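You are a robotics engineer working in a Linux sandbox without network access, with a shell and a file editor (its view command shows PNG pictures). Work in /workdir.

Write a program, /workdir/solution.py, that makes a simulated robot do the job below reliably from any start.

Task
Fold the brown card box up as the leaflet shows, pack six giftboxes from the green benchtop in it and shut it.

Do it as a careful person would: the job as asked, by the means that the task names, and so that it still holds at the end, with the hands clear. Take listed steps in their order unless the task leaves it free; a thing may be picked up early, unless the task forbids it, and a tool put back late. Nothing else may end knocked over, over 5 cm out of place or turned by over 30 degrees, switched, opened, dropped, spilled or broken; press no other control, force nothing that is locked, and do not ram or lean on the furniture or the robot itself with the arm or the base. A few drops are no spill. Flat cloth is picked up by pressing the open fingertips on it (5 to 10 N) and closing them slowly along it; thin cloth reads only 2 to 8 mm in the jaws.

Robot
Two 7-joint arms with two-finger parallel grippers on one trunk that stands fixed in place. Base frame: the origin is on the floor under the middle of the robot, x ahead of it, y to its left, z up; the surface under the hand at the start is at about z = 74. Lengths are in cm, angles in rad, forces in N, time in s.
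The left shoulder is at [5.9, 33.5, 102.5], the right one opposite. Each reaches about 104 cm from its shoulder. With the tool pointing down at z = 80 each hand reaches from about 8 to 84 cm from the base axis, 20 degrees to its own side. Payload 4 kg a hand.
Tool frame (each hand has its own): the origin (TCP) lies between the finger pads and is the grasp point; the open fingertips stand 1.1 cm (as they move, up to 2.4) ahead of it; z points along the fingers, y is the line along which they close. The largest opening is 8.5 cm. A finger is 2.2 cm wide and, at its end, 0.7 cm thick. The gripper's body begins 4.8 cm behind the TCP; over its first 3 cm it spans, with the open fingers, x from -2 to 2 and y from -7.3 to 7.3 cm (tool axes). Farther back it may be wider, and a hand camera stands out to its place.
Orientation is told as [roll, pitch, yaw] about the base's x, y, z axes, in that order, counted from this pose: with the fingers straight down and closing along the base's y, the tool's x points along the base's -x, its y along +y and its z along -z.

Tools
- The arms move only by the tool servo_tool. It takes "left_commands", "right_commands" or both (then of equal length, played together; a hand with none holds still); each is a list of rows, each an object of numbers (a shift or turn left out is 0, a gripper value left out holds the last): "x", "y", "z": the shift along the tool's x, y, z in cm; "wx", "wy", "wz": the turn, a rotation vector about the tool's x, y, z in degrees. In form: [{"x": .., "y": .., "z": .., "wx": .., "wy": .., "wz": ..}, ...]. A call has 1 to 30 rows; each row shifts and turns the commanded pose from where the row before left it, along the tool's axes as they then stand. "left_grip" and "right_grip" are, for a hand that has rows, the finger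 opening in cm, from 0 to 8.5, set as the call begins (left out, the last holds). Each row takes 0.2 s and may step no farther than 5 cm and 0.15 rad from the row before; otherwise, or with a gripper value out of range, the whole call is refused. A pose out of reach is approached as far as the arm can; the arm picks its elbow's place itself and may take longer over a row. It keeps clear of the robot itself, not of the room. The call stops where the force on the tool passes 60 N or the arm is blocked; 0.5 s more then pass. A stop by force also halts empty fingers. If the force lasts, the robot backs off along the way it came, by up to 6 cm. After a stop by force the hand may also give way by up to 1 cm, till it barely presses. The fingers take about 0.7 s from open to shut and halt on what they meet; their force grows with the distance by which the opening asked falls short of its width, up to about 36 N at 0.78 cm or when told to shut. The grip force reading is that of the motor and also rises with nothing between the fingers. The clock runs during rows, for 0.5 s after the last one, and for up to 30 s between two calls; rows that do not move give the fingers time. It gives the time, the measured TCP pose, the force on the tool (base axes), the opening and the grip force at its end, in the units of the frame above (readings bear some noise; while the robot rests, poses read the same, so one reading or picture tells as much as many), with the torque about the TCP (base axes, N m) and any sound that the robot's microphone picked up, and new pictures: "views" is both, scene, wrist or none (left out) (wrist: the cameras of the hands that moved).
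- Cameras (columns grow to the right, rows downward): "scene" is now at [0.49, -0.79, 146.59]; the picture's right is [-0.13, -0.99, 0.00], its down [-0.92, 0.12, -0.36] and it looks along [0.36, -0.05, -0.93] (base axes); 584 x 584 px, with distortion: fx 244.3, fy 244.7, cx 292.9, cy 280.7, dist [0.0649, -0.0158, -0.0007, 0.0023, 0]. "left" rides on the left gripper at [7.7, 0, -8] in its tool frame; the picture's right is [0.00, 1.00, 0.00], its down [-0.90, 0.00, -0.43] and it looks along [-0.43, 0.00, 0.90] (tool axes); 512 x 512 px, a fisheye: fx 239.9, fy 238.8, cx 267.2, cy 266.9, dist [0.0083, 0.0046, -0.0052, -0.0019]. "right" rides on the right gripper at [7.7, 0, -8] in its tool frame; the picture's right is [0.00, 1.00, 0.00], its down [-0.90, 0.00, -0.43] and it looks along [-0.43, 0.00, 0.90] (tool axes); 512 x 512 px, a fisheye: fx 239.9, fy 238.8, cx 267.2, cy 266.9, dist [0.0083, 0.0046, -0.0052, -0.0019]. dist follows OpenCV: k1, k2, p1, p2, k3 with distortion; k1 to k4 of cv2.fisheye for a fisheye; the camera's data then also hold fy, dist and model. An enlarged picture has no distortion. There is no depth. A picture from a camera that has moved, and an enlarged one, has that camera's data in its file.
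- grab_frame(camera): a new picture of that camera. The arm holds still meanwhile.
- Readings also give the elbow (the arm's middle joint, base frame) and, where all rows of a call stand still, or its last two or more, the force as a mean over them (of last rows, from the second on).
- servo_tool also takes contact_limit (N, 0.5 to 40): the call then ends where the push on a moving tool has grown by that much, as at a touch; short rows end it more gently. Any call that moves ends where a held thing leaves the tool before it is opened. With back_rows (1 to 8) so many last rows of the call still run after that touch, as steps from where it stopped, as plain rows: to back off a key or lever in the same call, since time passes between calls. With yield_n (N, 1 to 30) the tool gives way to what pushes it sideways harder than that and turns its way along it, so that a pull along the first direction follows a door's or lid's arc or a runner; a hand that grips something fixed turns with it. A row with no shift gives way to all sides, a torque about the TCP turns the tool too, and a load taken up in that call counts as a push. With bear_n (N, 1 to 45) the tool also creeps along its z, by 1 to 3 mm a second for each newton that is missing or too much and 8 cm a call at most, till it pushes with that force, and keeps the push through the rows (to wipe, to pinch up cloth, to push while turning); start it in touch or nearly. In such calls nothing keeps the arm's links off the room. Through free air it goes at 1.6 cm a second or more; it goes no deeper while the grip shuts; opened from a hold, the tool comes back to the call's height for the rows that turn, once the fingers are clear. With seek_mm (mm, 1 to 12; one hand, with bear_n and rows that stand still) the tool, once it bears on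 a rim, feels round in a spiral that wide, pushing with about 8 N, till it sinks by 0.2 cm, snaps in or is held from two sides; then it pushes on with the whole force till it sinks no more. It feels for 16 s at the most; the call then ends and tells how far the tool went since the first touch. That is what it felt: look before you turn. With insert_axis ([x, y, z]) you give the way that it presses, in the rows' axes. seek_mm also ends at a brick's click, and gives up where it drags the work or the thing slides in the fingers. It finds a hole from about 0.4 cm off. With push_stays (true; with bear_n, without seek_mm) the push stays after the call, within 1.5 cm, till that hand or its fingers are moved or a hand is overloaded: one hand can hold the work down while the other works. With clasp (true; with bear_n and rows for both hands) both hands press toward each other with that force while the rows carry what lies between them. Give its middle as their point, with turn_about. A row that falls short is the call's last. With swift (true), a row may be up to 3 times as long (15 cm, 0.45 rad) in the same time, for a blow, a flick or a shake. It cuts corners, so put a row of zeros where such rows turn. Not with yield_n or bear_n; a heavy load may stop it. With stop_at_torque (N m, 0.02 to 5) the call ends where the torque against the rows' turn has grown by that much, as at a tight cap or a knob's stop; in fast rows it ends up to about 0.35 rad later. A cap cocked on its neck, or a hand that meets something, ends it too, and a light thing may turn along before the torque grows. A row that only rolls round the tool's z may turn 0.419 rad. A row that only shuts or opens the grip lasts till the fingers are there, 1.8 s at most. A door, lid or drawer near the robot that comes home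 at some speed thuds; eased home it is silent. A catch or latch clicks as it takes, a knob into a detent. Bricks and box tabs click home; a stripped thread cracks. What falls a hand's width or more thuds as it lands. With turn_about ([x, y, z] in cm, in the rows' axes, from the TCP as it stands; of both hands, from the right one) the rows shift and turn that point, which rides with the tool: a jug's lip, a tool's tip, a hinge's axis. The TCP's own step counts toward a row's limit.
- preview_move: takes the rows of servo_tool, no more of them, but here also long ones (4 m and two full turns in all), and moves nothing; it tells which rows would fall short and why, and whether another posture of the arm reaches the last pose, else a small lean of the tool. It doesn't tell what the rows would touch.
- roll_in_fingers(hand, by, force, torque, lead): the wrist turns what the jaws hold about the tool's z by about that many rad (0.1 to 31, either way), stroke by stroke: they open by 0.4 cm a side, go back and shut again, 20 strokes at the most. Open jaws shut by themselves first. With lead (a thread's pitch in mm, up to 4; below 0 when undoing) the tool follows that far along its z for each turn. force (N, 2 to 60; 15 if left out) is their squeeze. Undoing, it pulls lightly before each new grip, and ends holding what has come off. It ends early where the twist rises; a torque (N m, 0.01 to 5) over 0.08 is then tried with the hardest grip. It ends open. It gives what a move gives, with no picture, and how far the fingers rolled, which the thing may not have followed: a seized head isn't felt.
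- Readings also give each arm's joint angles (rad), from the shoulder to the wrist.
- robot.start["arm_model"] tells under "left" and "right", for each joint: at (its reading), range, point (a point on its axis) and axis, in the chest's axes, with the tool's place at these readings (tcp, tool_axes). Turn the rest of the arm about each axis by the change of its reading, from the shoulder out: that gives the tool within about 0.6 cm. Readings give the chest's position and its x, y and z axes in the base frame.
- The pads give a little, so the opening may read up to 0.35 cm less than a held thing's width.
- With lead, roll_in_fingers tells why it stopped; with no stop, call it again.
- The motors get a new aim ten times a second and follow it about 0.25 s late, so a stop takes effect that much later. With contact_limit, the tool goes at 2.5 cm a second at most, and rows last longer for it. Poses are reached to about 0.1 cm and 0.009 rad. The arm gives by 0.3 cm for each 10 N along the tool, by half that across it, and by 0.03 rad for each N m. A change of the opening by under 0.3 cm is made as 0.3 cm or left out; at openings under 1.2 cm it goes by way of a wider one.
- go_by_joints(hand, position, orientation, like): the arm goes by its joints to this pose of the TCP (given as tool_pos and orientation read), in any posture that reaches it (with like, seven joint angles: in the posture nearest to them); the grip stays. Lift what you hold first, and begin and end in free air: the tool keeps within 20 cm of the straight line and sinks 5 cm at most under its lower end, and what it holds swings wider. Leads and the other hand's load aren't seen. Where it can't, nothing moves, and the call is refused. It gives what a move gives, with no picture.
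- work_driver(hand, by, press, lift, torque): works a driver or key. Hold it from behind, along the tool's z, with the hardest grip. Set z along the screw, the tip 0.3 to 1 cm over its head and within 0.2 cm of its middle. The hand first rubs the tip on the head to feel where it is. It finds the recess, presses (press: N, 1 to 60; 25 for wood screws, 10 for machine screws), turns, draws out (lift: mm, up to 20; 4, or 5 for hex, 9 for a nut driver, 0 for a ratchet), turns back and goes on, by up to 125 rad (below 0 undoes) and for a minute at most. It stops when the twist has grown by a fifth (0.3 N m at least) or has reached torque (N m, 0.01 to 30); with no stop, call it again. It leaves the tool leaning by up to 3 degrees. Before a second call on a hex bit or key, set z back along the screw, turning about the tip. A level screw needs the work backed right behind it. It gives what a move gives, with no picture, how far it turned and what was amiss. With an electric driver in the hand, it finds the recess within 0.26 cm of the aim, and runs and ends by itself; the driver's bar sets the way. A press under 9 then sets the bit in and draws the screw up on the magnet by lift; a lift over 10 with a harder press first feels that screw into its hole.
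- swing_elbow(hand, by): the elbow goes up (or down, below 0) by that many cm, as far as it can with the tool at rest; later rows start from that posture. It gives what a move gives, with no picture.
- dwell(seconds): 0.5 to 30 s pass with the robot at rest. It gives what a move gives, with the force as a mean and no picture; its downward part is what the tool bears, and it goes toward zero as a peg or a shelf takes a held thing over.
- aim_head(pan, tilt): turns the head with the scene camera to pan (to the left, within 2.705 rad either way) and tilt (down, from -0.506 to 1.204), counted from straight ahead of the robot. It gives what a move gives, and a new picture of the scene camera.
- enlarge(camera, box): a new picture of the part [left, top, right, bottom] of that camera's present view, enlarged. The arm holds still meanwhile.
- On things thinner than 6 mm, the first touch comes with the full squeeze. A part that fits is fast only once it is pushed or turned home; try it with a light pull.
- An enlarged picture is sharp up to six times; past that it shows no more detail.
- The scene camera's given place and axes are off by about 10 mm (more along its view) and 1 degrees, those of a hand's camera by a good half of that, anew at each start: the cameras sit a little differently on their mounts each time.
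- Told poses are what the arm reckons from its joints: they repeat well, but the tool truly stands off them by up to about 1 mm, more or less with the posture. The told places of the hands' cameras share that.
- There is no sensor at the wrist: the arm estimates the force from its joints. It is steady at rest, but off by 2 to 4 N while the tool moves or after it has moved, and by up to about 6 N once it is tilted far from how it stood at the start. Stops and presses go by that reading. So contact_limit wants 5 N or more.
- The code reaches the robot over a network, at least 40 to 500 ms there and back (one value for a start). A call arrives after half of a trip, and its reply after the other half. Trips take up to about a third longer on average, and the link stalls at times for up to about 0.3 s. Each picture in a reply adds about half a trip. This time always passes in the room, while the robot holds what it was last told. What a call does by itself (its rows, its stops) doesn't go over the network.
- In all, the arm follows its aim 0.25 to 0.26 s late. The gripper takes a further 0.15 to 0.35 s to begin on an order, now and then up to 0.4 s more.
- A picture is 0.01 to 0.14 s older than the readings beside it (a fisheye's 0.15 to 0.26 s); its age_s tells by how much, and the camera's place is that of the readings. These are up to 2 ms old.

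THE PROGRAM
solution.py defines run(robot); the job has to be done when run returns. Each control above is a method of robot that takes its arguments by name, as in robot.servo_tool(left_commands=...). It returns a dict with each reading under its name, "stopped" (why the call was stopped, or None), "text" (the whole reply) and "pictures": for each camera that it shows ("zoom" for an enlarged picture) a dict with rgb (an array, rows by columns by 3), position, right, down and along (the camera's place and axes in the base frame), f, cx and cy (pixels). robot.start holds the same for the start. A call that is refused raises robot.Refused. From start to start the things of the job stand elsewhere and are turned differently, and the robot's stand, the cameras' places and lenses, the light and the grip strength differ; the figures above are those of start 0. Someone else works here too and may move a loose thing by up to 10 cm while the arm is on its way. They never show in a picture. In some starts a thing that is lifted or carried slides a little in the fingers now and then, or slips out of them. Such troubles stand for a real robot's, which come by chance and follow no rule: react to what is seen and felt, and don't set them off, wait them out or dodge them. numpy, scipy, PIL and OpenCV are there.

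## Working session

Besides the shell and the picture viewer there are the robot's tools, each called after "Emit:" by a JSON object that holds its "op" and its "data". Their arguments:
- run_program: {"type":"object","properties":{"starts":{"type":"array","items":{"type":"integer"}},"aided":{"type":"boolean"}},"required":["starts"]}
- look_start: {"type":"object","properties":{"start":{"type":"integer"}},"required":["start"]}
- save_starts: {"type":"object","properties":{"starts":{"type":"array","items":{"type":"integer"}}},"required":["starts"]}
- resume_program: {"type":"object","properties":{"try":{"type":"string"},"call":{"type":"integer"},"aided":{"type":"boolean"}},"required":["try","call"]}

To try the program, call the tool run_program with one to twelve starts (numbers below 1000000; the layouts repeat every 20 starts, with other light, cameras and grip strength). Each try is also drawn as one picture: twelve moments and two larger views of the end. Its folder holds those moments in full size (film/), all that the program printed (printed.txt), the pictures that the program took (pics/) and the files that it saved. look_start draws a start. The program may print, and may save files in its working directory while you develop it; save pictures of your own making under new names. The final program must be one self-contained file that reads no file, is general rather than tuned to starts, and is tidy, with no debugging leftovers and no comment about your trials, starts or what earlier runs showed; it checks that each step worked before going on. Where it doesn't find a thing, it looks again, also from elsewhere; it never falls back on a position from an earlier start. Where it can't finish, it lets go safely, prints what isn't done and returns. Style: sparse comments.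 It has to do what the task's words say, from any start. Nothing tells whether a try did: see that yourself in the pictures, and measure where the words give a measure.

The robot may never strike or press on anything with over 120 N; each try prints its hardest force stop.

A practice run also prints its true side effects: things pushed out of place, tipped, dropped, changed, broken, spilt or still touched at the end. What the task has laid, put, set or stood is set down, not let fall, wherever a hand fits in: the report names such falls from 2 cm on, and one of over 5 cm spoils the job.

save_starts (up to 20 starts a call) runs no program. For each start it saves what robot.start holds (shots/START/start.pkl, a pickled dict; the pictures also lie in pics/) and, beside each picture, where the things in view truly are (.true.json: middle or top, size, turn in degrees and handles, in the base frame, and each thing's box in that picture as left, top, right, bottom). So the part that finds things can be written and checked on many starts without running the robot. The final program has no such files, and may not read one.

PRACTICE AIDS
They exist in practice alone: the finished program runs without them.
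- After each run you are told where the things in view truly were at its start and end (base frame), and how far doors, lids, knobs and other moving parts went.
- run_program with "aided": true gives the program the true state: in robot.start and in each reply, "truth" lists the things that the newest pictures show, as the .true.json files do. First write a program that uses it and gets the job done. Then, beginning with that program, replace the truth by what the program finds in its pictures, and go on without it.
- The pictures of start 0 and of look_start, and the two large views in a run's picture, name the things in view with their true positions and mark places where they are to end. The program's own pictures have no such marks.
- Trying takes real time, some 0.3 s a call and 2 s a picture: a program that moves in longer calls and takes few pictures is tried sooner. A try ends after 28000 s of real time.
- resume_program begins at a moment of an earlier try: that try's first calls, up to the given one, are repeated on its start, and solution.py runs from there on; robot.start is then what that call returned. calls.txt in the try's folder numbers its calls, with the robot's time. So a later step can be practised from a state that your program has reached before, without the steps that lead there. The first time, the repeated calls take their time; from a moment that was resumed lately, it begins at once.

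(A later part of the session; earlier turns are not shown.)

```bash
cd /workdir; ls; ls src dev; wc -l src/*.py; ls runs | tail -20
```

```text
__pycache__
dev
pics
runs
shots
solution.py
src
start0
t_geo.py
t_rect.py
tools_show.py
dev:
arm.py
b_eyes_stub.py
c_job_v1.py
c_job_v2.py
col.py
e1.py
e2.py
e3.py
e4.py
e5.py
fitk.py
last.sh
lays.pkl
lib.py
logs.sh
mk.sh
off.py
r1.py
reach.py
rect.py
sheet.py
st1.py
st2.py
st2b.py
st3.py
st4.py
st5.py
t1.py
t2.py
t3.py
t4.py
t5.py
t6.py
t7.py
t8.py
t9.py
vs.py
x.py

src:
a_base.py
b_eyes.py
c_job.py
dbg.py
mk.sh
res.py
x_curl.py
x_exp.py
x_lift.py
x_peek.py
x_res.py
  222 src/a_base.py
  334 src/b_eyes.py
  623 src/c_job.py
  127 src/dbg.py
    7 src/res.py
    3 src/x_curl.py
   24 src/x_exp.py
   17 src/x_lift.py
   21 src/x_peek.py
    3 src/x_res.py
 1381 total
048_start3
049_start3
050_start3
051_start3
052_start10
052_start18
052_start19
052_start6
052_start9
053_start6
054_start1
054_start13
054_start14
054_start16
054_start17
054_start19
054_start2
054_start5
054_start6
054_start7
```

```bash
cd /workdir; cat src/a_base.py
```

```text
"""Fold a roll-end mailer box, pack six giftboxes in it and shut it.

Poses are fingertip poses in the box's frame: u toward the lid, v to the left, z up from the bench (cm, degrees).
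A hand, and the side of the box next to it, is named by its sign: +1 left, -1 right.
"""
from contextlib import suppress
from functools import partial

import cv2
import numpy as np
from scipy import ndimage
from scipy.spatial.transform import Rotation

X, Y, Z = np.eye(3)
DOWN = np.diag([-1.0, 1.0, -1.0])
NAME = {1: 'left', -1: 'right'}
BOTH = (1, -1)
ramp = np.interp


class Blocked(Exception):
    """A move was stopped, fell short or missed; the step can be tried again."""


class GiveUp(Exception):
    """A step could not be done."""


def vec(*a):
    return np.array(a, float)


def cs(deg):
    return np.cos(np.radians(deg)), np.sin(np.radians(deg))


def rot(axis, deg):
    return cv2.Rodrigues(np.asarray(axis, float) * np.radians(deg))[0]


def rotvec(R):
    return Rotation.from_matrix(R).as_rotvec()


def aim(fwd=0, side=0, yaw=0):
    """Tool pointing down, its body leaning toward the robot by fwd and to the left by side."""
    return rot(X, -side) @ rot(Y, -fwd) @ rot(Z, yaw) @ DOWN


def padded(path, count):
    return path + path[-1:] * (count - len(path))


def tip_length(opening):
    return np.sqrt(5.75 ** 2 - (opening / 2 - 0.57) ** 2) - 3.3


def stand_off(normal, R):
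    """How far the shut fingertips, with the ledge behind them, reach toward a face with this normal."""
    x, y, z = normal @ R
    return 1.1 * abs(x) + max(0.6 * abs(y), 1.3 * abs(y) + 0.7 * z)


def hand_room(tip, R, opening, points):
    """Room between points and the fingers, their links, the wrist and the camera; below 0 where they meet."""
    local = (points - tip) @ R
    local[:, 1] = np.abs(local[:, 1])
    parts = (((-1.1, -1, -4.3), (1.1, opening / 2 + 1.3, 0)), ((-2.2, -9, -10), (2.2, 6.3, -4.3)),
             ((-4.7, -9, -30), (4.7, 4.7, -10)), ((0, -9, -14), (10.5, 3.5, -7.5)))
    return min(np.maximum(low - local, local - high).max(1).min() for low, high in parts)


class Arms:
    """Turns fingertip paths in the box's frame into servo rows."""

    def __init__(self, robot):
        self.robot, self.reply = robot, robot.start
        self.command = {h: self.tool(h) for h in BOTH}
        self.grip = {h: float(np.clip(self.width(h), 0, 8.5)) for h in BOTH}
        self.shoulder = {h: vec(*robot.start['chest position']) + robot.start['arm_model'][NAME[h]]['point'][1]
                         for h in BOTH}
        self.origin, self.axes, self.heard = vec(0, 0, 0), np.eye(3), ''

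    def tool(self, h):
        turn = Rotation.from_euler('xyz', self.reply[NAME[h] + '_orientation']).as_matrix()
        return vec(*self.reply[NAME[h] + '_tool_pos']), turn @ DOWN

    def resync(self, hands):
        self.command.update({h: self.tool(h) for h in hands})

    def width(self, h):
        return self.reply[NAME[h] + '_width']

    def force(self, h):
        return vec(*self.reply[NAME[h] + '_force']) @ self.axes

    def to_base(self, tip, R, opening=0):
        R = self.axes @ R
        return self.origin + self.axes @ np.asarray(tip, float) - R[:, 2] * tip_length(opening), R

    def from_base(self, p, R, opening=0):
        return (p + R[:, 2] * tip_length(opening) - self.origin) @ self.axes, self.axes.T @ R

    def pose(self, h, commanded=False):
        return self.from_base(*(self.command[h] if commanded else self.tool(h)), self.grip[h])

    def margin(self, h, tip, R):
        """Room, in cm, that a pose leaves to the arm's reach, its wrist's bend and the mast."""
        p, R = self.to_base(tip, R)
        wrist = p - 31 * R[:, 2] - self.shoulder[h]
        far = np.linalg.norm(wrist)
        out = wrist / far
        up = Z - out * out[2]
        up /= np.linalg.norm(up)
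        along = np.clip((42.1 ** 2 - 31.4 ** 2 + far ** 2) / (2 * far), -42, 42)
        elbows = [along * out + np.sqrt(42.1 ** 2 - along ** 2) * rot(out, a) @ up for a in (-28, 0, 28)]
        bend = min(np.arccos(np.clip((wrist - e) @ R[:, 2] / 31.4, -1, 1)) for e in elbows)
        mast = min(np.hypot(*(p - 31 * R[:, 2])[:2]), np.hypot(*(p - 15 * R[:, 2])[:2]) - 3)
        return min(far - 24.3, 72.5 - far, (2.04 - bend) * 25, mast - 10)

    def rank(self, options, paths):
        """The options whose paths leave enough room, then the others by the room that they leave."""
        return sorted(options, key=lambda option: -min(
            4, *(self.margin(h, *pose) for h, path in paths(*option).items() for pose in path)))

    def in_reach(self, paths):
        count = max(map(len, paths.values()))
        poses = {h: [self.to_base(*pose) for pose in padded(path, count)] for h, path in paths.items()}
        try:
            return 'fall short' not in self.robot.preview_move(**self.commands(poses))['text']
        except self.robot.Refused:
            return False

    def choose(self, options, paths):
        options = self.rank(options, paths)
        return next((option for option in options[:10] if self.in_reach(paths(*option))), options[0])

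    def commands(self, poses):
        call = {}
        for h, path in poses.items():
            changes = [np.r_[(q - p) @ R, np.degrees(rotvec(R.T @ Q))] for (p, R), (q, Q) in zip([self.command[h]] + path, path)]
            call[NAME[h] + '_commands'] = [dict(zip(('x', 'y', 'z', 'wx', 'wy', 'wz'), c.tolist())) for c in changes]
        return call

    def rows(self, h, path, step):
        poses, (p, R) = [], self.command[h]
        for tip, turn in path:
            q, Q = self.to_base(tip, turn, self.grip[h])
            w = rotvec(R.T @ Q)
            n = int(np.ceil(max(np.linalg.norm(q - p) / step, np.linalg.norm(w) / 0.14, 0.5)))
            poses += [(p + (q - p) * k / n, R @ rot(w, np.degrees(k / n))) for k in range(1, n + 1)]
            p, R = q, Q
        return poses

    def play(self, paths, grip=None, step=4.0, carrying=False, **limits):
        if grip is not None:
            self.grip.update({h: float(grip) for h in paths})
        poses = {h: self.rows(h, path, step) for h, path in paths.items()}
        count, first = max(map(len, poses.values())), 0
        poses = {h: padded(p, count) for h, p in poses.items()}
        while first < count:
            part = {h: p[first:first + 30] for h, p in poses.items()}
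            grips = {NAME[h] + '_grip': float(grip) for h in part if grip is not None and first == 0}
            self.reply = self.robot.servo_tool(**self.commands(part), **grips, **limits)
            self.command.update({h: p[-1] for h, p in part.items()})
            self.heard += str(self.reply.get('heard', ''))
            if 'left the tool' in (self.reply['stopped'] or '') and not carrying:
                # Card sliding out from between the fingers is no reason to stop, nor to ease the other hand's press.
                gaps = sum(np.linalg.norm([q - self.tool(h)[0] for q, _ in part[h]], axis=1) for h in part)
                rest = {h: [self.from_base(*pose, self.grip[h]) for pose in poses[h][first + int(gaps.argmin()):]]
                        if h in poses else [self.pose(h, True)] for h in BOTH}
                self.resync(BOTH)
                return self.play(rest, None, step, **limits)
            self.check(poses)
            first += 30

    def check(self, hands):
        def short(h):
            (p, R), (q, Q) = self.command[h], self.tool(h)
            return (np.linalg.norm(p - q) > 0.8 + 0.1 * np.linalg.norm(self.force(h))
                    or np.linalg.norm(rotvec(R.T @ Q)) > 0.12)

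        if self.reply['stopped'] or any(map(short, hands)):
            self.resync(BOTH if self.reply['stopped'] else hands)
            raise Blocked(self.reply['stopped'] or 'a hand fell short')

    def move(self, h, path, grip=None, step=4.0, **options):
        self.play({h: path}, grip, step, **options)

    def wait(self, seconds):
        self.reply = self.robot.dwell(seconds=seconds)

    def untwist(self, h):
        """A wrist that has flipped over drives the elbow inward; go back to the first posture, well above the bench."""
        if self.reply[NAME[h] + '_joint angles'][5] < 0:
            high = self.shoulder[h] + vec(32, -8 * h, 3)
            tip, R = self.from_base(high, aim(0, 0, 30 * h), self.grip[h])
            self.move(h, [self.lifted(h, tip[2] - 8), (tip, R)])
            with suppress(self.robot.Refused):
                self.reply = self.robot.go_by_joints(hand=NAME[h], position=high.tolist(), orientation=[0, 0, np.radians(30 * h)],
                                                     like=self.robot.start[NAME[h] + '_joint angles'])
            self.check([h])

    def lifted(self, h, z):
        tip, R = self.pose(h, True)
        return vec(tip[0], tip[1], max(z, tip[2])), R

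    def press(self, h, spot, R, newtons, sideways=0.04):
        """Set the shut fingertips on a spot and press, without dragging it."""
        tip = vec(*spot) + Z * stand_off(Z, R)
        self.move(h, [(tip + 4 * Z, R)] + [(tip + 0.7 * Z, R)] * 2, grip=0, step=2.5)
        zero = self.force(h)
        tip = tip - 0.55 * Z
        for last in (False, False, True):
            self.move(h, [(tip, R)] * 2, step=0.3)
            felt = self.force(h) - zero
            if not last:
                gain = sideways * np.clip(newtons / max(felt[2], 5), 1, 2.5)
                tip = tip + vec(gain * felt[0], gain * felt[1], -0.036 * (newtons - felt[2]))
        if felt[2] < 0.5 * newtons:
            raise Blocked('found nothing to press on')
        return self.pose(h)[0][2] - stand_off(Z, R)
```

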